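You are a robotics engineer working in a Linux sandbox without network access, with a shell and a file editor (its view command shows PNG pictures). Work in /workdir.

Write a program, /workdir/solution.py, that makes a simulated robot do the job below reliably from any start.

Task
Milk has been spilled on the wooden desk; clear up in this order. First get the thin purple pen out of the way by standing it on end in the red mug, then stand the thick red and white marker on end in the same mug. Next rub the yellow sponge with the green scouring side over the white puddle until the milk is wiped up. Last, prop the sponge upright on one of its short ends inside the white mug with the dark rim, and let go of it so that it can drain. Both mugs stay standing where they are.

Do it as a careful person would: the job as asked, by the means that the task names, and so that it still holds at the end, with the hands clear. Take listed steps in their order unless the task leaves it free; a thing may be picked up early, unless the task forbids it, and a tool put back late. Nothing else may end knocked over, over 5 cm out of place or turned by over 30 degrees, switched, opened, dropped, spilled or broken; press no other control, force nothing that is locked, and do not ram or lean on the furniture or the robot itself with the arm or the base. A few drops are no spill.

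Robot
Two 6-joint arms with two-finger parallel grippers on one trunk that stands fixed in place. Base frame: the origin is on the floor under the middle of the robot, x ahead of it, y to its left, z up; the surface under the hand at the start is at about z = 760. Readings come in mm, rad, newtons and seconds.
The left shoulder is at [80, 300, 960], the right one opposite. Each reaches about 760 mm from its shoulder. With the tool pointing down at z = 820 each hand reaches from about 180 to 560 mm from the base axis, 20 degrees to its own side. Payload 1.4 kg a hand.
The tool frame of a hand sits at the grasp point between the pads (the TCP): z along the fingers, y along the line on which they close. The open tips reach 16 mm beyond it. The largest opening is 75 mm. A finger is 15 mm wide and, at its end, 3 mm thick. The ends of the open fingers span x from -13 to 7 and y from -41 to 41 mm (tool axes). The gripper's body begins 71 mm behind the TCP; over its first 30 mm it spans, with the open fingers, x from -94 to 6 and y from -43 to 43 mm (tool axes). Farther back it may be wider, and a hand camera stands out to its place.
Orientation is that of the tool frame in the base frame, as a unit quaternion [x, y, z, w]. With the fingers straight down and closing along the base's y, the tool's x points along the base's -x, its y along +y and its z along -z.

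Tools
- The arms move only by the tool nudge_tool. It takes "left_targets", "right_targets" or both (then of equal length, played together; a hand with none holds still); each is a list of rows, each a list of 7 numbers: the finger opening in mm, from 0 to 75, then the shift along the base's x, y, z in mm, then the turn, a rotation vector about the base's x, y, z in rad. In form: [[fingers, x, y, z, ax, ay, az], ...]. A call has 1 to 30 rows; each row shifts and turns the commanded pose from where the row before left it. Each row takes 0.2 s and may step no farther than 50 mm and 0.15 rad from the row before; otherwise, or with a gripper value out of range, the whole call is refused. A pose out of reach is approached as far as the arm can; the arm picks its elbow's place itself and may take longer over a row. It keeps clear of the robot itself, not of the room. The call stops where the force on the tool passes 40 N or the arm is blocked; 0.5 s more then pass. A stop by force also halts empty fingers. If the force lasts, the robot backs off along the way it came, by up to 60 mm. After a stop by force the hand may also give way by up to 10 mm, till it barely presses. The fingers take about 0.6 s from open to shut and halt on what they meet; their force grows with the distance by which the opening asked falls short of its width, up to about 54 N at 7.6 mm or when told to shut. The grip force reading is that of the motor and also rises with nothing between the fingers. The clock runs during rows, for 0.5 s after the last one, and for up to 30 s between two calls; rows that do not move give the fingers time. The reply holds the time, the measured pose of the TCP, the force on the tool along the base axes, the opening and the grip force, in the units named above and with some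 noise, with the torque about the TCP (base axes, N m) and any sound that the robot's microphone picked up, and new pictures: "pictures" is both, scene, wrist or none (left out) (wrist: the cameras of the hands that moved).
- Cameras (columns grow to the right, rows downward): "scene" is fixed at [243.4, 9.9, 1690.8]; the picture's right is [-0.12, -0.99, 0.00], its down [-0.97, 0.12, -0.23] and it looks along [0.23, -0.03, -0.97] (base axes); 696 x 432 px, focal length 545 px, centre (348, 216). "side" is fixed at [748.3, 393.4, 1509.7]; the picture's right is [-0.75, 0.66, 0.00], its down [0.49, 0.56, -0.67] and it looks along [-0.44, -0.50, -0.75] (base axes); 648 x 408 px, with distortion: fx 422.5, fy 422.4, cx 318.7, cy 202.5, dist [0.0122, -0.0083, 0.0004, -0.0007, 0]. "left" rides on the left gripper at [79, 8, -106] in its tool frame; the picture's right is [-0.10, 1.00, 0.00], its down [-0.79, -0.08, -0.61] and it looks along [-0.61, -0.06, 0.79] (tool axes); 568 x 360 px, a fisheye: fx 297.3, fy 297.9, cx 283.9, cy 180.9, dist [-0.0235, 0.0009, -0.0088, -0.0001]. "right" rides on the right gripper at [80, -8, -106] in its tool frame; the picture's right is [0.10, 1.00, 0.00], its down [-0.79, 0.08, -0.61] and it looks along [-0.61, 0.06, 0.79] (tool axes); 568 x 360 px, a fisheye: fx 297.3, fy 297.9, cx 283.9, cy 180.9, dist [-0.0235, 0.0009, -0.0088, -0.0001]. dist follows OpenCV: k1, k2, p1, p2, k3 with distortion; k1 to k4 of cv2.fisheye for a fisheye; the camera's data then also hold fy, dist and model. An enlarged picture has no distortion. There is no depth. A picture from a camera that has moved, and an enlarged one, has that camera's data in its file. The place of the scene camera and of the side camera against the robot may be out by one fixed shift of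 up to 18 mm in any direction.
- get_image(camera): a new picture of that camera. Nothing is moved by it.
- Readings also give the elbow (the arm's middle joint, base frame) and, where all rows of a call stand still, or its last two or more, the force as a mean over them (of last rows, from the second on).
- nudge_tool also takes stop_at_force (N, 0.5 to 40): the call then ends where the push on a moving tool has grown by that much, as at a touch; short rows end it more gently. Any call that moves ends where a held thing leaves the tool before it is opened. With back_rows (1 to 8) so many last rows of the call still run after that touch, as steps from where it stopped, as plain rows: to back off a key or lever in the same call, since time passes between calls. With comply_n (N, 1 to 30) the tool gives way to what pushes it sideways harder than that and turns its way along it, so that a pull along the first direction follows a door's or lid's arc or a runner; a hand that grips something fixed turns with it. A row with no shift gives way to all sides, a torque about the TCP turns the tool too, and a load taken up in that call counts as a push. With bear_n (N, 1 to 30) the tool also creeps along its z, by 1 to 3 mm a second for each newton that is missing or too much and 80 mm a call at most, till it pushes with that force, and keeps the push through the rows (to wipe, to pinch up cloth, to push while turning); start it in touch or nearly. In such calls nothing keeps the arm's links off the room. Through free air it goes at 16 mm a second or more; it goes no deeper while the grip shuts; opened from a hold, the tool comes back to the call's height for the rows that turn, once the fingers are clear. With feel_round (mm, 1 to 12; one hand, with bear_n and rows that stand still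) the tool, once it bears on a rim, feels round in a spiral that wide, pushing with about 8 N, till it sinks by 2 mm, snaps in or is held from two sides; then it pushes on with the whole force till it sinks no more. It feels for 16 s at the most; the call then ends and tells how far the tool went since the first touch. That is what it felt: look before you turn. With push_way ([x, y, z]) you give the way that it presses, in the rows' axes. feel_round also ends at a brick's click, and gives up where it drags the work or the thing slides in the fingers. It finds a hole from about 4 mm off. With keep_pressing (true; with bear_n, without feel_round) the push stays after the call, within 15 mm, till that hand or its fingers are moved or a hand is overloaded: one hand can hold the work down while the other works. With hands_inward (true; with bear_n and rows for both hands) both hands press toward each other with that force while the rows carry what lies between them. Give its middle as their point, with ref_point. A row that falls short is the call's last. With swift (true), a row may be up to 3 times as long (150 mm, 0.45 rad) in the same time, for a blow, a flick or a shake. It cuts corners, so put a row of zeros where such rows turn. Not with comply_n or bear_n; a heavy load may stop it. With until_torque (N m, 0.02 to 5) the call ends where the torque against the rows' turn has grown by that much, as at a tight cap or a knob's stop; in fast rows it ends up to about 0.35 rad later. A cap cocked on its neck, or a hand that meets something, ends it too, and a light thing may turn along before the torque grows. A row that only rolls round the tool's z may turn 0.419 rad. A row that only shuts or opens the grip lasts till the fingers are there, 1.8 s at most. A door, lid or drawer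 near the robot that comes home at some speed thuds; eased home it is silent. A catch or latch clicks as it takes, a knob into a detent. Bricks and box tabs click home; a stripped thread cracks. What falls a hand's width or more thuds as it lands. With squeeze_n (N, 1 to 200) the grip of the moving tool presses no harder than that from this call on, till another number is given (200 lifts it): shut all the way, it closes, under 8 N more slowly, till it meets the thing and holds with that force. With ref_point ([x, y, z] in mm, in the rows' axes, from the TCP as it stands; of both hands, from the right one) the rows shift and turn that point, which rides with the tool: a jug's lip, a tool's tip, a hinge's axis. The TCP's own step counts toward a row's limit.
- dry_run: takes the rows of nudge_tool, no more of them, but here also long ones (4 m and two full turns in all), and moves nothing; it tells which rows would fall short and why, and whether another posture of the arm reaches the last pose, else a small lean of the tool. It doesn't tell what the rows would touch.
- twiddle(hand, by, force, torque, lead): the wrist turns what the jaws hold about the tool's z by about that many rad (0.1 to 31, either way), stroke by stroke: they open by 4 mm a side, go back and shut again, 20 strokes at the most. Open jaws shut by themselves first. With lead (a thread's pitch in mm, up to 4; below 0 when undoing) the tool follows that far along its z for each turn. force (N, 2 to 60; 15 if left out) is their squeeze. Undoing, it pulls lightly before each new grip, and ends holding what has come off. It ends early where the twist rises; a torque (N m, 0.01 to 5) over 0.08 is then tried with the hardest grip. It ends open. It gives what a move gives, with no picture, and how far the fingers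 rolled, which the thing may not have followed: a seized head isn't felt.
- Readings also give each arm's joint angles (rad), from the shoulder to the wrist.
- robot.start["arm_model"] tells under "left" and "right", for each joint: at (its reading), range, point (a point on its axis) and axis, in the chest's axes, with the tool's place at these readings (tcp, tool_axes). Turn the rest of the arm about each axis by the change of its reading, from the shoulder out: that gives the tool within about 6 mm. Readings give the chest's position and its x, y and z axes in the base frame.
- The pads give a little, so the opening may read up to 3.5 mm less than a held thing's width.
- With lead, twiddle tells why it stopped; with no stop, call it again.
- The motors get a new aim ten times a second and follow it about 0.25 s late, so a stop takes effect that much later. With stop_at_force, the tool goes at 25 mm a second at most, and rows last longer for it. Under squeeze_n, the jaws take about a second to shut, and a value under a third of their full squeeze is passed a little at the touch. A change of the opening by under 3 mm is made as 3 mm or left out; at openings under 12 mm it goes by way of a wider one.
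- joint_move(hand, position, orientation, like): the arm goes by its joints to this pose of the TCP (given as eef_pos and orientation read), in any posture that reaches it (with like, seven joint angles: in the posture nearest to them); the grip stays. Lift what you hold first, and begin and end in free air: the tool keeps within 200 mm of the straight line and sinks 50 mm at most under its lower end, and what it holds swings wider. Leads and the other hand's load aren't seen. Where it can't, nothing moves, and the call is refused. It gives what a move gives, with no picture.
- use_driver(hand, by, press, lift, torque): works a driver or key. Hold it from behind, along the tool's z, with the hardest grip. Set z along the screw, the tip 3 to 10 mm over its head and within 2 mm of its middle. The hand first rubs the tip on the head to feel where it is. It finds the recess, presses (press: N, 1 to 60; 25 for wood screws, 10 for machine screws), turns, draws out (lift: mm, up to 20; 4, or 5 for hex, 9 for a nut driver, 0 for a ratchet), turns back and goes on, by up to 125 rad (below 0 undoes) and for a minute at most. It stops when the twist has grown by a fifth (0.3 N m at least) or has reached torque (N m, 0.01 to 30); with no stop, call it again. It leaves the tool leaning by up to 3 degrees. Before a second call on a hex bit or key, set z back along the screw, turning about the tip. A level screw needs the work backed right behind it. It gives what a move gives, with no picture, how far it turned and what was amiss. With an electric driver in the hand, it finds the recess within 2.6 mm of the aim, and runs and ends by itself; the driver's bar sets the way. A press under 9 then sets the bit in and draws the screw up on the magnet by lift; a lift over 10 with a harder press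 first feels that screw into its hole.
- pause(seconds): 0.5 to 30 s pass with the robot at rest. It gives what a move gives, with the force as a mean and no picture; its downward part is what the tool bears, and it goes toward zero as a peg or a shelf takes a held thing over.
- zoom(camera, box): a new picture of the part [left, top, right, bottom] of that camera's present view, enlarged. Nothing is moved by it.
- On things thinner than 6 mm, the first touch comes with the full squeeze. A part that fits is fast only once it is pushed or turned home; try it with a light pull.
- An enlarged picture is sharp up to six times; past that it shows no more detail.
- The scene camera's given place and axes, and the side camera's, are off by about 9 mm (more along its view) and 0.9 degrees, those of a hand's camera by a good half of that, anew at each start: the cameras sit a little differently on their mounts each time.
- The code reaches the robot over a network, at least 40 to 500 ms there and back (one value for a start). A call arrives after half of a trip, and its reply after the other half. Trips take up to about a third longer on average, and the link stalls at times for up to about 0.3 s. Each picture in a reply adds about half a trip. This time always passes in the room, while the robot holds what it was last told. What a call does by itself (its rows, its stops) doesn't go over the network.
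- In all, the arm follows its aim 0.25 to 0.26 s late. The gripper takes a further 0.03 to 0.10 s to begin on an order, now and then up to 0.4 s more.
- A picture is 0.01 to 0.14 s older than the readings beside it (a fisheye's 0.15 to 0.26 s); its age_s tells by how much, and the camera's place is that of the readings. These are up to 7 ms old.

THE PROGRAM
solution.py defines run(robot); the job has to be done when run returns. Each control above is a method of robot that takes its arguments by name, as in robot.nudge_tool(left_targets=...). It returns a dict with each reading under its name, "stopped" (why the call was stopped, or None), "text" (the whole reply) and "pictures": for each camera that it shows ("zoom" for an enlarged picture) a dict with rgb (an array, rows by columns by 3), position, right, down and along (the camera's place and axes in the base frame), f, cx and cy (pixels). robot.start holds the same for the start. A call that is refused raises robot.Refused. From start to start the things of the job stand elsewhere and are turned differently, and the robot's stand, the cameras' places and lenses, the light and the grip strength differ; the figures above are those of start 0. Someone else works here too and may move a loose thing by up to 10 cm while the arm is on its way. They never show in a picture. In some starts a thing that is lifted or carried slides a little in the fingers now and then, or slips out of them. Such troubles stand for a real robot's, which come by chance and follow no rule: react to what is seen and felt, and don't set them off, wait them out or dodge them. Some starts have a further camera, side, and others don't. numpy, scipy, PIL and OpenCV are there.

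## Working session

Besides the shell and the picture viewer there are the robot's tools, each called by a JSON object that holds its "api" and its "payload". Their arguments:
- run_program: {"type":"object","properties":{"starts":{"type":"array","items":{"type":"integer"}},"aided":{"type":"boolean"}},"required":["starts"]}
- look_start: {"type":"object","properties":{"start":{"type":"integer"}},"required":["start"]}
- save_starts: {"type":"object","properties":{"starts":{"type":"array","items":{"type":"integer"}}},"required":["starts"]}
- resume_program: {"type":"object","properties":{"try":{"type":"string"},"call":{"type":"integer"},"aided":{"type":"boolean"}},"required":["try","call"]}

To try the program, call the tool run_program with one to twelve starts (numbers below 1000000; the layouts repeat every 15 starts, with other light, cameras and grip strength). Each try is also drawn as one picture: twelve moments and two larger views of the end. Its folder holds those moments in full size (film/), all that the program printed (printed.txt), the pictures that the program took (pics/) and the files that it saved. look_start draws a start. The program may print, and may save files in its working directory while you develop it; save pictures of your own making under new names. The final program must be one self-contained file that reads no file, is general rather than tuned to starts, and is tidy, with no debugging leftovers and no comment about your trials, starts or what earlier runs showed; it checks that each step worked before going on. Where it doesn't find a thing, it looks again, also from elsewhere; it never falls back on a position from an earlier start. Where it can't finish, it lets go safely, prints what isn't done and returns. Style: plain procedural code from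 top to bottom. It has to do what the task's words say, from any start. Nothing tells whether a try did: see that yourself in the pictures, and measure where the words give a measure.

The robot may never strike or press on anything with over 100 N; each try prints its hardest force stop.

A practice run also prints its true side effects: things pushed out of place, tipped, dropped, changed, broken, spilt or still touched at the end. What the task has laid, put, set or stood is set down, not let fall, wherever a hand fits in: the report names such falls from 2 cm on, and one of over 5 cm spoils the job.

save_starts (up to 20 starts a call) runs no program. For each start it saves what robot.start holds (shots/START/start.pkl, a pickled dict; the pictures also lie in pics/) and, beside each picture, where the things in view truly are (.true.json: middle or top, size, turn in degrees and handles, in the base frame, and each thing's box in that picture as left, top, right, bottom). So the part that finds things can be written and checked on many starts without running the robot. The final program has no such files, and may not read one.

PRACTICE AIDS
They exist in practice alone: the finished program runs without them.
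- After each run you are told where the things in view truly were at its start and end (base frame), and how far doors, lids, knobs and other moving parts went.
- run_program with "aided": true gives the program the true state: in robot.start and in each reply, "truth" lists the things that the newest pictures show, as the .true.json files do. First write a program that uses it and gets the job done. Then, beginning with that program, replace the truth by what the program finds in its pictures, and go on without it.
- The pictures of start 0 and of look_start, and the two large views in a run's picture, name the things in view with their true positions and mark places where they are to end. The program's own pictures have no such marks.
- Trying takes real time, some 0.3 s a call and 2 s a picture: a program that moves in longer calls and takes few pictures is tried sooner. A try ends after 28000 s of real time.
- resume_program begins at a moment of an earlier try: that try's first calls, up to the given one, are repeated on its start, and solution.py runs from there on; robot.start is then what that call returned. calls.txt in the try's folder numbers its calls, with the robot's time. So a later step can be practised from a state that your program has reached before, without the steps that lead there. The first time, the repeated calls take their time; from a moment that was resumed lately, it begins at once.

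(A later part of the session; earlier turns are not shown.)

```bash
cd /workdir; cat src/d_vision.py
```

```text
# ---------------------------------------------------------------- pictures

def project(picture, points):
    offset = np.asarray(points, float) - picture["position"]
    x, y, z = (offset @ picture[axis] for axis in ("right", "down", "along"))
    if picture.get("model") == "fisheye":
        across = np.hypot(x, y) + 1e-9
        angle = np.minimum(np.arctan2(across, z), 1.3)
        scale = angle * np.polyval([*picture["dist"][::-1], 1], angle ** 2) / across
    else:
        scale = 1 / np.maximum(z, 1)
    return np.stack([picture["cx"] + picture["f"] * x * scale,
                     picture["cy"] + picture.get("fy", picture["f"]) * y * scale], -1)


def sample(layer, pixels, outside=0.0):
    """The values of a picture's layer at a list or a grid of pixels."""
    grid = pixels.reshape(-1, pixels.shape[-2], 2).astype(np.float32)
    values = cv2.remap(layer, grid, None, cv2.INTER_LINEAR, borderValue=outside)
    return values.reshape(pixels.shape[:-1])


def ramp(value, low, high):
    return np.clip((value - low) / (high - low), 0, 1)


def tints(rgb):
    """How well each pixel matches each colour of the job, from 0 to 1, whatever its brightness."""
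    smooth = cv2.GaussianBlur(rgb.astype(np.float32), (0, 0), 0.8)
    r, g, b = cv2.split(smooth)
    top = smooth.max(2) + 12
    filled = cv2.morphologyEx(r, cv2.MORPH_CLOSE, cv2.getStructuringElement(cv2.MORPH_ELLIPSE, (11, 11)))
    return {"purple": ramp((np.minimum(r, b) - g) / top, 0.0, 0.3),
            "red": ramp((r - g - 1.3 * np.abs(g - b)) / top, 0.0, 0.42),
            "green": ramp((g - np.maximum(r, b)) / top, -0.05, 0.25),
            "foam": ramp((2 * g - r - b) / top, 0.05, 0.35),
            "pale": ramp((smooth.max(2) - smooth.min(2)) / top, 0.52, 0.1),
            "rim": ramp((filled - r) / (filled + 12), 0.04, 0.5)}


def silhouette(picture, corners):
    """Those corners of a convex body that the camera sees on its outline, in order."""
    offset = corners - picture["position"]
    ahead = unit(offset.mean(0))
    across = unit(np.cross(picture["down"], ahead))
    flat = np.c_[offset @ across, offset @ np.cross(ahead, across)] / np.maximum(offset @ ahead, 1)[:, None]
    return corners[cv2.convexHull((1000 * flat).astype(np.float32), returnPoints=False).ravel()]


def outline(picture, corners, spacing=4.0):
    """Evenly spread points of a convex body's outline, with their outward normals in the picture."""
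    loop = silhouette(picture, corners)
    loop = np.vstack([loop, loop[:1]])
    run = np.r_[0, np.cumsum(np.linalg.norm(np.diff(project(picture, loop), axis=0), axis=1))]
    count = int(np.clip(run[-1] / spacing, 12, 160))
    stops = (np.arange(count) + 0.5) * run[-1] / count
    points, before, after = (np.stack([np.interp(stops + step, run, loop[:, k]) for k in range(3)], 1)
                             for step in (0, -0.5, 0.5))
    tangent = unit(project(picture, after) - project(picture, before) + 1e-9)
    return points, tangent[:, ::-1] * [1, -1]


def shadow(picture, bodies, pad=0):
    """A layer that is 1 where these convex bodies lie in the picture."""
    layer = np.zeros(picture["rgb"].shape[:2], np.uint8)
    for corners in bodies:
        pixels = project(picture, outline(picture, corners, 2.0)[0])
        cv2.fillPoly(layer, [np.round(8 * pixels).astype(np.int32)], 1, shift=3)
    return cv2.dilate(layer, np.ones((2 * pad + 1,) * 2, np.uint8)).astype(np.float32)


def prepare(picture, hiding=()):
    """The picture with its tints and the layer of pixels that are hidden or unlit."""
    unlit = cv2.dilate((cv2.blur(picture["rgb"].max(2), (5, 5)) < 4).astype(np.uint8), np.ones((9, 9), np.uint8))
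    return {**picture, **tints(picture["rgb"]), "hidden": np.maximum(shadow(picture, hiding, 3), unlit)}


def camera_shift(pictures, tool, opening):
    """How far a hand camera sits from its given place (tool axes), judged by the two fingertips.

    The pictures share one opening; the camera's data and the tool's pose are those of the last.
    """
    layers = []
    for picture in pictures:
        r, _, b = cv2.split(cv2.GaussianBlur(picture["rgb"].astype(np.float32), (0, 0), 0.7) + 10)
        layers.append(np.log(r) + 1.5 * np.abs(r - b) / np.maximum(r, b))
    unlike_finger = np.max(layers, axis=0)
    shift = np.zeros(3)
    for reach in (24, 6, 3):
        picture = {**pictures[-1], "position": pictures[-1]["position"] + tool[1] @ shift}
        steps = np.linspace(-reach, reach, 49)
        trials = np.stack(np.meshgrid(steps, steps), -1).reshape(-1, 1, 2)
        slopes, misses = [], []
        for piece in finger_pieces(opening)[:2]:
            points, normals = outline(picture, placed(tool, piece), 1.5)
            free = placed(invert(tool), points)[:, 2] > 0.5
            pixels, normals = project(picture, points[free]) + trials, normals[free]
            contrast = sample(unlike_finger, pixels + 1.5 * normals) - sample(unlike_finger, pixels - 1.5 * normals)
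            misses.append(trials[np.tanh(contrast / 0.8).sum(1).argmax(), 0])
            tip = placed(tool, piece[:4].mean(0))
            slopes.append((project(picture, tip - tool[1].T) - project(picture, tip)).T)
        shift += np.linalg.lstsq(np.vstack([*slopes, 0.15 * np.eye(3)]), np.r_[np.ravel(misses), -0.15 * shift], rcond=None)[0]
    return shift


def edges(picture, name, pose, reach):
    """Looks across a thing's outline for the edges of its parts' tints.

    Gives the outline's points, their normals, the pixels to the best edge and that edge's strength.
    """
    parts = [(tint, placed(pose, corners)) for tint, corners in PARTS[name]]
    parts.sort(key=lambda part: np.linalg.norm(part[1].mean(0) - picture["position"]))
    steps = np.arange(-reach - 2, reach + 2.1, 0.5)
    found, nearer = [], []
    for tint, corners in parts:
        points, normals = outline(picture, corners)
        pixels = project(picture, points)
        line = pixels[:, None] + steps[:, None] * normals[:, None]
        values = cv2.blur(sample(picture[tint], line), (4, 1))
        blocked = sample(picture["hidden"], line, 1.0) > 0.5
        drop = (values[:, 2:-5] - values[:, 7:]) * ~(blocked[:, 2:-5] | blocked[:, 7:])
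        if tint == "rim":
            drop = (values[:, 4:-3] + values[:, 5:-2]) / 2 * ~(blocked[:, 2:-5] | blocked[:, 7:])
        offsets = steps[4:-3]
        best = (drop * (1 - 0.4 * (offsets / reach) ** 2)).argmax(1)
        seen = ~blocked[:, len(steps) // 2]
        if name in ("pen", "marker"):
            for polygon in nearer:
                seen &= np.array([cv2.pointPolygonTest(polygon, pixel.tolist(), True) < 1 for pixel in pixels])
            nearer.append(pixels.astype(np.float32))
        found.append(np.c_[points, normals, offsets[best], drop[np.arange(len(best)), best]][seen])
    table = np.vstack(found)
    return table[:, :3], table[:, 3:5], table[:, 5], table[:, 6]


def refine(picture, name, start, expected, spread, axes=np.eye(3)):
    """Fits a thing's pose to the edges in a picture and tells the share of its outline that matches.

    spread tells how far the pose may be from the expected one, along and about the given axes.
    """
    position, turn = start
    prior = np.kron(np.eye(2), axes.T) / np.asarray(spread, float)[:, None]
    pixels_per_mm = picture["f"] / np.linalg.norm(position - picture["position"])
    for reach in (8, 8, 6, 4, 3, 2, 1.5, 1.5):
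        reach = max(3, round(reach * pixels_per_mm))
        points, normals, offsets, strength = edges(picture, name, (position, turn), reach)
        if len(points) < 12:
            return start, 0.0
        pixels = project(picture, points)
        slope = np.stack([((project(picture, points + axis) - pixels) * normals).sum(1) for axis in (X, Y, Z)], 1)
        slope = np.c_[slope, np.cross(points - position, slope)]
        deviation = np.r_[position - expected[0], rotvec(turn @ expected[1].T)]
        step = np.zeros(6)
        for tolerance in (1.0, 0.5, 0.25):
            weight = ramp(strength, 0.08, 0.4) / (1 + ((offsets - slope @ step) / (tolerance * reach)) ** 2) / 3
            step = np.linalg.solve(slope.T @ (weight[:, None] * slope) + prior.T @ prior,
                                   slope.T @ (weight * offsets) - prior.T @ prior @ deviation)
        position, turn = position + step[:3], rot(step[3:]) @ turn
    matched = ramp(strength, 0.08, 0.25) * (np.abs(offsets - slope @ step) < max(1.6, 1.2 * pixels_per_mm))
    return (position, turn), matched.sum() / (len(matched) + 6)


def plan_view(centre, span, z, cell):
    """A level grid of points, its columns along x and its rows along y."""
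    xs, ys = (centre[k] + np.arange(-span[k], span[k] + cell / 2, cell) for k in (0, 1))
    return np.stack(np.broadcast_arrays(xs[None], ys[:, None], z), -1)


def slopes_of(layer):
    smooth = cv2.GaussianBlur(layer.astype(np.float32), (0, 0), 1.2)
    return np.array(np.gradient(smooth))


def candidates(picture, name, centre, span):
    """The poses at the centre's height at which the picture's edges best follow this thing's outline."""
    cell, half, eye = 2.0, 50, picture["position"]
    grid = plan_view(centre, span, centre[2], cell)
    pixels = project(picture, grid)
    visible = cv2.erode(1 - sample(picture["hidden"], pixels, 1.0), np.ones((3, 3), np.uint8))
    fields = {}
    for tint, _ in PARTS[name]:
        layer = sample(picture[tint], pixels)
        field = cv2.GaussianBlur(layer, (0, 0), 1.2)[None] / 3 if tint == "rim" else slopes_of(layer)
        fields[tint] = visible * field / (np.linalg.norm(field, axis=0) + 0.04)
    yaws = np.radians(np.arange(0, {"sponge": 180, "pen": 360, "marker": 360}.get(name, 1), 7.5))
    scores = np.zeros((len(yaws), *visible.shape), np.float32)
    for score, yaw in zip(scores, yaws):
        for tint, field in fields.items():
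            inside = np.zeros((2 * half + 1,) * 2, np.uint8)
            for corners in (corners for shade, corners in PARTS[name] if shade == tint):
                rays = placed((centre, rot(yaw * Z)), corners) - eye
                flat = eye + rays * (centre[2] - eye[2]) / np.minimum(rays[:, 2:], -1) - centre
                hull = cv2.convexHull(np.round(8 * (flat[:, :2] / cell + half)).astype(np.int32))
                cv2.fillConvexPoly(inside, hull, 1, shift=3)
            kernels = slopes_of(inside)
            if tint == "rim":
                kernels = np.linalg.norm(kernels, axis=0)[None]
            for layer, kernel in zip(field, kernels):
                score += cv2.filter2D(layer, -1, kernel, borderType=cv2.BORDER_CONSTANT)
    best, poses = scores.max(0), []
    for _ in range(4):
        row, column = np.unravel_index(best.argmax(), best.shape)
        poses.append((grid[row, column], rot(yaws[scores[:, row, column].argmax()] * Z)))
        cv2.circle(best, (int(column), int(row)), 15, -9, -1)
    return poses


def locate(picture, name, near, span, height_doubt, last=None):
    """The best fitting pose of a thing that rests on the desk around a place, and how well it fits."""
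    spread = [60, 60, height_doubt, 0.005 * height_doubt, 0.005 * height_doubt, 0.5]
    fits = []
    for pose in candidates(picture, name, near, span) + ([last] if last else []):
        level = (np.r_[pose[0][:2], near[2]], rot(bearing(pose[1][:, 0]) * Z))
        fits.append(refine(picture, name, pose, level, spread))
    return max(fits, key=lambda fit: fit[1])


def with_handle(picture, name, pose):
    """A mug's level pose, turned so that its x points to the handle."""
    own = shadow(picture, body_of(name, pose), 1)
    layer = np.where(np.maximum(own, picture["hidden"]) > 0, 0.45, picture["red" if name == "red mug" else "pale"])
    poses = [(pose[0], rot(yaw * Z)) for yaw in np.radians(np.arange(0, 360, 4))]
    scores = sample(layer.astype(np.float32), project(picture, [handle_points(p) for p in poses])).mean(1)
    return poses[sum(np.roll(scores, shift) for shift in range(-2, 3)).argmax()]


def standing_rod(picture, name, mug):
    """The pose in which a rod best seems to stand in the red mug, and how much of its colour shows there."""
    length, eye, rim = LENGTH[name], picture["position"], mug[0]
    spots = plan_view((0, 0), (32, 32), 0, 4).reshape(-1, 3)
    spots = spots[np.linalg.norm(spots, axis=1) < 36 - WIDTH[name] / 2]
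    feet = (rim + spots[::2] - (HEIGHT["red mug"] - MUG_FLOOR) * Z)[:, None]
    axes = unit(rim + spots - feet).reshape(-1, 3)
    feet = np.repeat(feet[:, 0], len(spots), 0)
    heights = np.linspace(2, length - 2, 27)
    points = feet[:, None] + axes[:, None] * heights[:, None]
    crossing = eye + (points - eye) * (rim[2] - eye[2]) / (points[..., 2:] - eye[2])
    pixels = project(picture, points)
    tint, hidden = PARTS[name][0][0], picture["hidden"]
    layer = picture[tint]
    if tint == "red":
        handle = np.vstack([box(point - 9, point + 9) for point in handle_points(mug)])
        wall = shadow(picture, body_of("red mug", mug) + [handle], 3) - shadow(picture, [placed(mug, circle(33, 0))])
        hidden = np.maximum(hidden, wall)
        layer = cv2.erode(layer * (1 - picture["purple"]), np.ones((5, 5), np.uint8))
    seen = (points[..., 2] > rim[2]) | (np.linalg.norm(crossing - rim, axis=-1) < 34)
    seen &= sample(hidden, pixels, 1.0) < 0.5
    colour = 2 * ramp(sample(layer, pixels), 0.2, 0.7) - 1
    stride = np.linalg.norm(pixels[:, -1] - pixels[:, 0], axis=1) * np.linalg.norm(rim - eye) / picture["f"] / len(heights)
    fits = []
    for up in (1, -1):
        along = up * (heights - length / 2)
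        coloured = np.any([(along > c[:, 0].min()) & (along < c[:, 0].max()) for t, c in PARTS[name] if t == tint], 0)
        scores = (seen * np.where(coloured, colour, -0.25 * colour)).sum(1) * (stride + 1)
        best = scores.argmax()
        axis = up * axes[best]
        side = unit(np.cross(X, axis))
        shown = (seen[best] & coloured & (colour[best] > 0)).sum() / max((seen[best] & coloured).sum(), 2)
        fits.append((scores[best], (feet[best] + axes[best] * length / 2, np.c_[axis, side, np.cross(axis, side)]), shown))
    return max(fits, key=lambda fit: fit[0])[1:]


def standing_sponge(picture, mug):
    """The pose in which the sponge best seems to stand in the white mug, and how well its upper end fits."""
    centre = mug[0] + (MUG_FLOOR + LENGTH["sponge"] / 2 - HEIGHT["white mug"]) * Z
    sunk = shadow(picture, body_of("white mug", mug), 3) - shadow(picture, [placed(mug, circle(36, 0))])
    picture = {**picture, "hidden": np.maximum(picture["hidden"], sunk)}
    poses = [(centre, rot(yaw * Z) @ rot(np.pi / 2 * Y)) for yaw in np.radians(np.arange(0, 360, 24))]
    fits = [refine(picture, "sponge", pose, pose, [6, 6, 4, 0.12, 0.12, 0.3]) for pose in poses]
    return max(fits, key=lambda fit: fit[1])


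def milkiness(picture, grid, covering):
    """How milky the desk looks at the points of a grid, from 0 (wood) to 1, and how bright against wood."""
    pixels = project(picture, grid)
    covered = sample(np.maximum(picture["hidden"], shadow(picture, covering, 4)), pixels, 1.0) > 0.5
    red, _, blue = (sample(layer, pixels) + 8 for layer in cv2.split(picture["rgb"].astype(np.float32)))
    blueness = blue / red
    wood = (blueness <= np.percentile(blueness, 50)) | ((blueness < 0.75) & ~covered)
    milky = ramp(blueness, np.median(blueness[wood]), 0.95) * ramp(red / np.median(red[wood]), 0.7, 0.95)
    return np.where(covered, np.nan, milky), blue / np.median(blue[wood])


def puddle_in(picture, centre, span, covering):
    """The points of the largest white patch that lies free on the desk around a place, or None."""
    grid = plan_view(centre, span, DESK, 2)
    milky, bright = milkiness(picture, grid, covering)
    labels, sizes = cv2.connectedComponentsWithStats((milky > 0.5).astype(np.uint8))[1:3]
    for label in np.argsort(-sizes[1:, cv2.CC_STAT_AREA])[:6] + 1:
        inside = labels == label
        depth = cv2.distanceTransform(inside.astype(np.uint8), cv2.DIST_L2, 3).max()
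        if depth > 7 and bright[inside].mean() > 1.8 and not (inside[[0, -1]].any() or inside[:, [0, -1]].any()):
            return grid[inside]
    return None


def milk_left(picture, puddle, covering):
    """The points at which milk still shows, as drops or as a film, or at which the puddle's place is hidden."""
    grid = plan_view(puddle.mean(0), (110, 110), DESK, 1.5)
    milky = milkiness(picture, grid, covering)[0]
    distance = cKDTree(puddle).query(grid)[0]
    inside, around = distance < 1.5, (distance > 8) & (distance < 25)
    hidden = np.isnan(milky)
    if hidden[inside].mean() > 0.1 or np.nanmedian(milky[inside]) - np.nanmedian(milky[around]) > 0.12:
        return grid[inside]
    drops = (milky > 0.45) & (distance < 25)
    return grid[drops] if drops.sum() > 15 else grid[:0, 0]


def tall_spots(picture):
    """Points on the big things that are not bare wood, such as the machines on the desk."""
    grid = plan_view((710, 0), (240, 550), DESK + 65, 5)
    pixels = project(picture, grid)
    red, _, blue = (sample(layer, pixels) + 8 for layer in cv2.split(picture["rgb"].astype(np.float32)))
    other = ((blue > 0.74 * red) & (sample(picture["hidden"], pixels, 1.0) < 0.5)).astype(np.uint8)
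    other = cv2.morphologyEx(other, cv2.MORPH_CLOSE, np.ones((3, 3), np.uint8))
    cores = (cv2.blur(other.astype(np.float32), (23, 23)) > 0.85).astype(np.uint8)
    solid = other & cv2.dilate(cores, np.ones((25, 25), np.uint8))
    solid = cv2.morphologyEx(solid, cv2.MORPH_OPEN, np.ones((5, 5), np.uint8))
    solid = cv2.erode(solid, np.ones((3, 3), np.uint8))
    return grid[::3, ::3][solid[::3, ::3] > 0]
```

```bash
cd /workdir; cat src/e_plan.py src/f_motion.py
```

```text
# ---------------------------------------------------------------- planning

THINGS = {}    # the poses of the mugs and of what lies on the desk
STANDING = {}  # the poses of what stands in a mug
SPOTS = {}     # point lists: "tall" things, the "puddle" as first seen, the "milk" left, the known "desk"
HELD = {}      # for a hand that holds something: its name and its pose in the tool's frame
FAILED = []    # the grips (name, hand, azimuth) that have not worked

WORK_WIDTH = 525.0
OPEN = {"pen": 32, "marker": 42, "sponge": 75}
HAND_POINTS = {opening: hand_points(opening) for opening in (10, 20, 32, 44, 75)}


def obstacles(*left_out):
    """Balls for everything on the desk but the named things."""
    known = {**THINGS, **STANDING}
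    return np.vstack([balls(SPOTS["tall"], 12)] + [balls_of(name, known[name]) for name in known if name not in left_out])


def gap(moving, fixed):
    """The least distance of the moving balls from the fixed ones, which count as reaching down to the desk."""
    low, high = moving.min(0), moving.max(0)
    fixed = fixed[np.all((fixed[:, :2] > low[:2] - 120) & (fixed[:, :2] < high[:2] + 120), axis=1)]
    moving = moving[moving[:, 2] < np.max(fixed[:, 2] + fixed[:, 3], initial=0) + 120]
    beside = np.hypot(moving[:, :1] - fixed[:, 0], moving[:, 1:2] - fixed[:, 1]) - fixed[:, 3]
    above = moving[:, 2:3] - fixed[:, 2] - fixed[:, 3]
    distance = np.where(np.minimum(beside, above) > 0, np.hypot(beside, above), np.maximum(beside, above))
    return np.min(distance - moving[:, 3:], initial=60)


def hand_balls(hand, pose, opening, load=None):
    """Balls for the hand and the wrist and for a load (its name and its pose in the tool's frame)."""
    points = HAND_POINTS[min(HAND_POINTS, key=lambda size: abs(size - opening))]
    found = [balls(placed(pose, points), 0), balls([placed(pose, -WRIST_TO_TCP)], 42)]
    q = joints_for(hand, pose)
    if q is not None:
        found.append(balls(arm_chain(hand, q)[0][2:3], 48))
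    if load:
        found.append(balls_of(load[0], compose(pose, load[1])))
    return np.vstack(found)


def room(moving, fixed):
    return min(gap(moving, fixed), WORK_WIDTH - (np.abs(moving[:, 1]) + moving[:, 3]).max())


def risk(hand, pose, opening, fixed, load=None):
    """Near 0 for a pose with room all round and in easy reach; from 1 on it touches or is out of reach."""
    spare = slack(hand, pose)
    if spare < 0.02:
        return 9.0
    return np.exp(-spare / 0.08) + min(np.exp(-room(hand_balls(hand, pose, opening, load), fixed) / 10), 9)


def eased(hand, pose, point=FINGERTIP):
    """The pose itself or, where the arm can't take it, the one least tilted about a point of the tool that it can."""
    for tilt in np.radians(np.arange(0, 42, 2)):
        turns = [rot(tilt * axis) @ pose[1] for axis in circle(1, 0, 12 if tilt else 1)]
        best = max(((placed(pose, point) - axes @ point, axes) for axes in turns), key=lambda option: slack(hand, option))
        if slack(hand, best) > 0.005:
            return best
    raise Setback("the place is out of reach")


def grip_on(name, pose, style):
    """The tool's pose for a grip on a lying thing; the inset and the height place the fingertips."""
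    azimuth, lean, roll, inset, height = style
    along = heading(bearing(pose[1][:, 0]))
    along *= np.sign(along @ heading(azimuth))
    axes = rot(roll * along) @ attitude(bearing(along), lean)
    tip = pose[0] - (LENGTH[name] / 2 - inset) * along + (height - HEIGHT[name]) * Z
    return tip - axes @ FINGERTIP, axes


def hold_for(name, style):
    """The pose in the tool's frame that a thing has after a grip in this style; the pads undo its roll."""
    lying = np.zeros(3), np.eye(3)
    return compose(invert(grip_on(name, lying, (0, style[1], 0, *style[3:]))), lying)


def foot_of(name, hold):
    """The far end of a thing that is held by its end, and the way to it, in the tool's frame."""
    way = hold[1][:, 0] * np.sign(hold[1][:, 0] @ hold[0])
    return hold[0] + LENGTH[name] / 2 * way, way


def pose_at_mug(name, hold, placing, height):
    """The tool's pose with the held thing's foot this high over the rim, on the way into its mug.

    A placing is the azimuth of the hand, the thing's upward direction, and its spot in the mug at half depth.
    """
    azimuth, up, spot = placing
    foot, way = foot_of(name, hold)
    axes = attitude(azimuth, -np.arctan2(-way[0], way[2]))
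    axes = rot(np.cross(up, axes @ way)) @ axes
    return THINGS[HOME[name]][0] + spot - 40 * Z + (height + 40) * up / up[2] - axes @ foot, axes


def lookout_pose(name, hold, placing):
    """The pose above and short of the mug from which the hand's camera sees the mug past the fingers."""
    return moved(pose_at_mug(name, hold, placing, 52), 50 * heading(placing[0]))


def ways_into_mug(hand, name):
    """The slants and spots at which a thing can go into its mug, each with the risk of touching there.

    A slant toward the shoulder brings a far mug into reach, and makes the pen leave room for the marker.
    """
    rim = THINGS[HOME[name]][0]
    toward = heading(bearing(np.array([60, 300 * SIDE[hand], 0]) - rim))
    inside = [balls_of(other, pose) for other, pose in STANDING.items() if HOME[other] == HOME[name]]
    for slant in {"pen": (0.13, 0.26), "marker": (0, 0.12, 0.24), "sponge": (0, 0.06, 0.12)}[name]:
        up = unit(Z + slant * toward)
        for spot in np.vstack([np.zeros(3), circle(12, 0, 8)])[:9 if inside else 1]:
            danger = (3 if name == "sponge" else 0.3) * slant
            if name != "sponge":
                danger += np.exp((np.linalg.norm(spot + 40 * slant * toward) + WIDTH[name] / 2 - 35) / 6)
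            for body in inside:
                apart = np.linalg.norm(np.cross(body[:, :3] - rim - spot + 40 * Z, up), axis=1) - body[:, 3]
                danger += 0.15 * np.exp((WIDTH[name] / 2 - apart.min()) / 10)
            yield up, spot, danger


def best_placing(hand, name, hold):
    """The least risk with which the hand stands the held thing in its mug, and the placing for it."""
    mug_name = HOME[name]
    light = [balls_of(other, pose) - [0, 0, 0, 12] for other, pose in STANDING.items()]
    fixed = np.vstack([obstacles(name, mug_name, *STANDING), balls(handle_points(THINGS[mug_name]), 7), *light])
    best = 9.0, None
    for up, spot, danger in sorted(ways_into_mug(hand, name), key=lambda way: way[2]):
        for azimuth in np.radians(np.arange(-180, 180, 6)):
            placing = azimuth, up, spot
            total = danger + np.exp(-slack(hand, pose_at_mug(name, hold, placing, 45)) / 0.08)
            if total < best[0]:
                total += risk(hand, pose_at_mug(name, hold, placing, 14 - HEIGHT[mug_name]), OPEN[name], fixed)
                best = min(best, (total, placing), key=lambda option: option[0])
    return best


def release_height(hand, name, hold, placing):
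    """The lowest height of the held thing's foot over the rim at which the fingers keep off that rim."""
    rim = balls(THINGS[HOME[name]][0] + circle(40, -2), 2)
    for height in np.arange(MUG_FLOOR + 3 - HEIGHT[HOME[name]], 0, 2):
        pose = pose_at_mug(name, hold, placing, height)
        if all(gap(hand_balls(hand, pose, opening), rim) > 2 for opening in (0.7 * WIDTH[name], OPEN[name])):
            break
    return height


def grip_options(name, pose, by_end):
    """The grips to choose from, each with a small cost for how far it is from the preferred one."""
    soft = name == "sponge"
    for azimuth in bearing(pose[1][:, 0]) + np.array([0, np.pi]):
        for lean in (0.45, 0.6, 0.7) if by_end else (0.0, 0.25, 0.5, 0.7):
            for roll in (0, -0.1, 0.1, -0.2, 0.2) if soft else (0,):
                inset = (14 if soft else 20) if by_end else LENGTH[name] / 2 - 10 + 12 * lean
                height = (5 if by_end else 9) if soft else 0
                yield (azimuth, lean, roll, inset, height), 0.3 * abs(lean - (0.6 if by_end else 0.4)) + abs(roll)


def best_grip(name, by_end):
    """The least risk, with its hand and style, of taking a thing: by its end to stand it up, or by its middle."""
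    pose, fixed, options, to_stand = THINGS[name], obstacles(name), [], {}
    for hand in SIDE:
        for style, cost in grip_options(name, pose, by_end):
            grip = grip_on(name, pose, style)
            danger = risk(hand, grip, OPEN[name], fixed)
            if danger < 1 and (hand, style[1]) not in to_stand:
                hold = hold_for(name, style)
                to_stand[hand, style[1]] = (best_placing(hand, name, hold) if by_end else best_stroke(hand, name, hold))[0]
            danger = max(danger, to_stand.get((hand, style[1]), 9))
            cost += 0.15 * sum(failed[:2] == (name, hand) and np.cos(failed[2] - style[0]) > 0.9 for failed in FAILED)
            options.append((danger + cost, danger, hand, style))
    return min(options)[1:]


def resting_pose(name, hold, place, yaw):
    """The tool's pose in which the held thing lies level at a place, the hand heading to the yaw."""
    upright = hold[1] @ np.diag([1, 1, 1] if hold[1][2, 2] < 0 else [1, -1, -1])
    upright = upright @ np.diag([1, 1, 1] if upright[0, 0] < 0 else [-1, -1, 1])
    return compose((np.r_[place[:2], place[2] + HEIGHT[name]], rot(yaw * Z)), invert((hold[0], upright)))


def best_stroke(hand, name, hold):
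    """The least risk with which the hand rubs the held sponge round the puddle, and the heading for it."""
    if name != "sponge" or not len(SPOTS["milk"]):
        return 0.0, 0.0
    centre, fixed = SPOTS["milk"].mean(0), obstacles(name)
    options = [(np.mean([risk(hand, resting_pose(name, hold, centre + offset, yaw), 46, fixed, (name, hold))
                         for offset in circle(18, 0, 4)]), yaw) for yaw in np.radians(np.arange(-180, 180, 20))]
    return min(options)


def best_rest(hand, name, hold):
    """The tool's pose that lays the held thing on a free spot from where it can be taken by its end."""
    fixed = obstacles(name)
    taken = np.vstack([fixed, balls(SPOTS["puddle"][::20], 15)])
    corners = cv2.convexHull(SPOTS["desk"][:, :2].astype(np.float32))
    spots = plan_view((500, 0), (200, 400), SPOTS["desk"][0, 2], 20).reshape(-1, 3)
    spots = [spot for spot in spots if cv2.pointPolygonTest(corners, spot[:2].tolist(), True) > 0]
    spots.sort(key=lambda spot: 0.05 * np.linalg.norm(spot - AIM[hand][0]) - gap(balls([spot], 35), taken))
    options = []
    for spot in spots[:24]:
        for yaw in bearing(spot - [60, 300 * SIDE[hand], 0]) + np.radians([0, -30, 30, -60, 60]):
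            rest, lying = resting_pose(name, hold, spot, yaw), (spot + HEIGHT[name] * Z, rot(yaw * Z))
            danger = (risk(hand, rest, OPEN[name], fixed) + np.exp(-gap(balls_of(name, lying), taken) / 10)
                      + risk(hand, grip_on(name, lying, (yaw, 0.6, 0, 15, 0)), OPEN[name], fixed))
            options.append((danger + 0.0002 * np.linalg.norm(spot - AIM[hand][0]), rest))
    return min(options, key=lambda option: option[0])[1]


# ---------------------------------------------------------------- moving

NOW = {}      # the latest readings
AIM = {}      # each hand's commanded pose, which the soft arm trails
OPENING = {}  # each hand's commanded opening


def tool(hand):
    return np.array(NOW[hand + "_eef_pos"], float), Rotation.from_quat(NOW[hand + "_orientation"]).as_matrix()


def holds(hand):
    return NOW[hand + "_grip_force"] > 1.5 and NOW[hand + "_opening"] > 4


def rows_for(path, opening):
    return [[float(opening), *(b[0] - a[0]).tolist(), *rotvec(b[1] @ a[1].T).tolist()]
            for a, b in zip(path, path[1:])]


def line_path(start, goal, step):
    shift, turn = goal[0] - start[0], rotvec(goal[1] @ start[1].T)
    count = int(max(np.linalg.norm(shift) / step, np.linalg.norm(turn) / (step / 300))) + 1
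    return [(start[0] + share * shift, rot(share * turn) @ start[1]) for share in np.linspace(0, 1, count + 1)]


def joint_path(hand, first, last):
    """The tool's path while the joints turn evenly from the first angles to the last."""
    for count in range(1, 99):
        path = [arm_chain(hand, q)[1] for q in np.linspace(first, last, count + 1)]
        rows = np.array(rows_for(path, 0))
        if np.linalg.norm(rows[:, 1:4], axis=1).max() < 42 and np.linalg.norm(rows[:, 4:], axis=1).max() < 0.145:
            return path


def follow(robot, hand, path, opening=None, **options):
    """Sends the hand along a path that begins at its commanded pose, and lets it come to rest."""
    OPENING[hand] = OPENING[hand] if opening is None else opening
    rows = rows_for(path + path[-1:], OPENING[hand])
    for first in range(0, len(rows), 30):
        NOW.update(robot.nudge_tool(**{hand + "_targets": rows[first:first + 30]}, **options))
        if NOW["stopped"]:
            AIM[hand] = tool(hand)
            raise Setback(f"the {hand} hand was stopped: {NOW['stopped']}")
    AIM[hand] = path[-1]


def set_fingers(robot, hand, opening):
    follow(robot, hand, [AIM[hand]], opening, squeeze_n=25)


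def glide(robot, hand, goal, step=30.0, point=FINGERTIP):
    follow(robot, hand, line_path(AIM[hand], eased(hand, goal, point), step))


def steer(robot, hand, goal, step=20.0, point=FINGERTIP):
    """Brings a point of the tool to where it lies in the goal pose, allowing for the lag of the soft arm."""
    lag = placed(AIM[hand], point) - placed(tool(hand), point)
    glide(robot, hand, moved(goal, np.clip(lag, -12, 12)), step, point)


def touch_down(robot, hand):
    """Lowers the hand in short steps until it sinks no farther, and leaves it resting lightly."""
    pressed = 0.0
    for _ in range(7):
        before = tool(hand)[0][2]
        glide(robot, hand, moved(AIM[hand], -6 * Z))
        sunk = before - tool(hand)[0][2]
        pressed = max(pressed + 6 - sunk, 0) if sunk < 4.5 else 0.0
        if sunk < 2.5 and pressed > 5:
            return glide(robot, hand, moved(AIM[hand], (pressed - 3) * Z))
    raise Setback("the desk is not where it was seen")


def travel(robot, hand, goal, opening=None):
    """Moves by the joints to a pose in free air, with the shoulder raised as far as the things below need."""
    first, last = joints_for(hand, eased(hand, AIM[hand])), joints_for(hand, eased(hand, goal))
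    fixed, load, paths = obstacles(), HELD.get(hand), []
    for raised in (0, 0.08, 0.16, 0.25, 0.35, 0.5):
        corners = [first, first - raised * np.eye(6)[1], last - raised * np.eye(6)[1], last]
        legs = [joint_path(hand, a, b) for a, b in zip(corners, corners[1:])]
        bodies = [hand_balls(hand, pose, OPENING[hand], load) for pose in legs[1]]
        clear = min(min(room(body, fixed) - 30, (body[:, 2] - body[:, 3]).min() - DESK - 85) for body in bodies)
        paths.append((min(clear, 0), -raised, legs[0][1:] + legs[1][1:] + legs[2][1:] if raised else legs[1][1:]))
        if clear >= 0:
            break
    path = max(paths, key=lambda option: option[:2])[2]
    follow(robot, hand, line_path(AIM[hand], path[0], 44) + path[1:], opening)
    if np.linalg.norm(tool(hand)[0] - AIM[hand][0]) > 30:
        AIM[hand] = tool(hand)
        raise Setback(f"the {hand} hand has not arrived")


def rise(robot, hand, height):
    """Lifts the hand straight up until its tool point is at least this far above the desk."""
    if AIM[hand][0][2] < DESK + height:
        glide(robot, hand, moved(AIM[hand], (DESK + height - AIM[hand][0][2]) * Z))


def park(robot, hand):
    """Draws the empty hand back from the desk, out of the fixed cameras' view."""
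    goal = np.array([290.0, 350 * SIDE[hand], DESK + 200]), attitude(0.2 * SIDE[hand], 0)
    if np.linalg.norm(AIM[hand][0] - goal[0]) > 1:
        rise(robot, hand, 120)
        travel(robot, hand, goal, 75)
```

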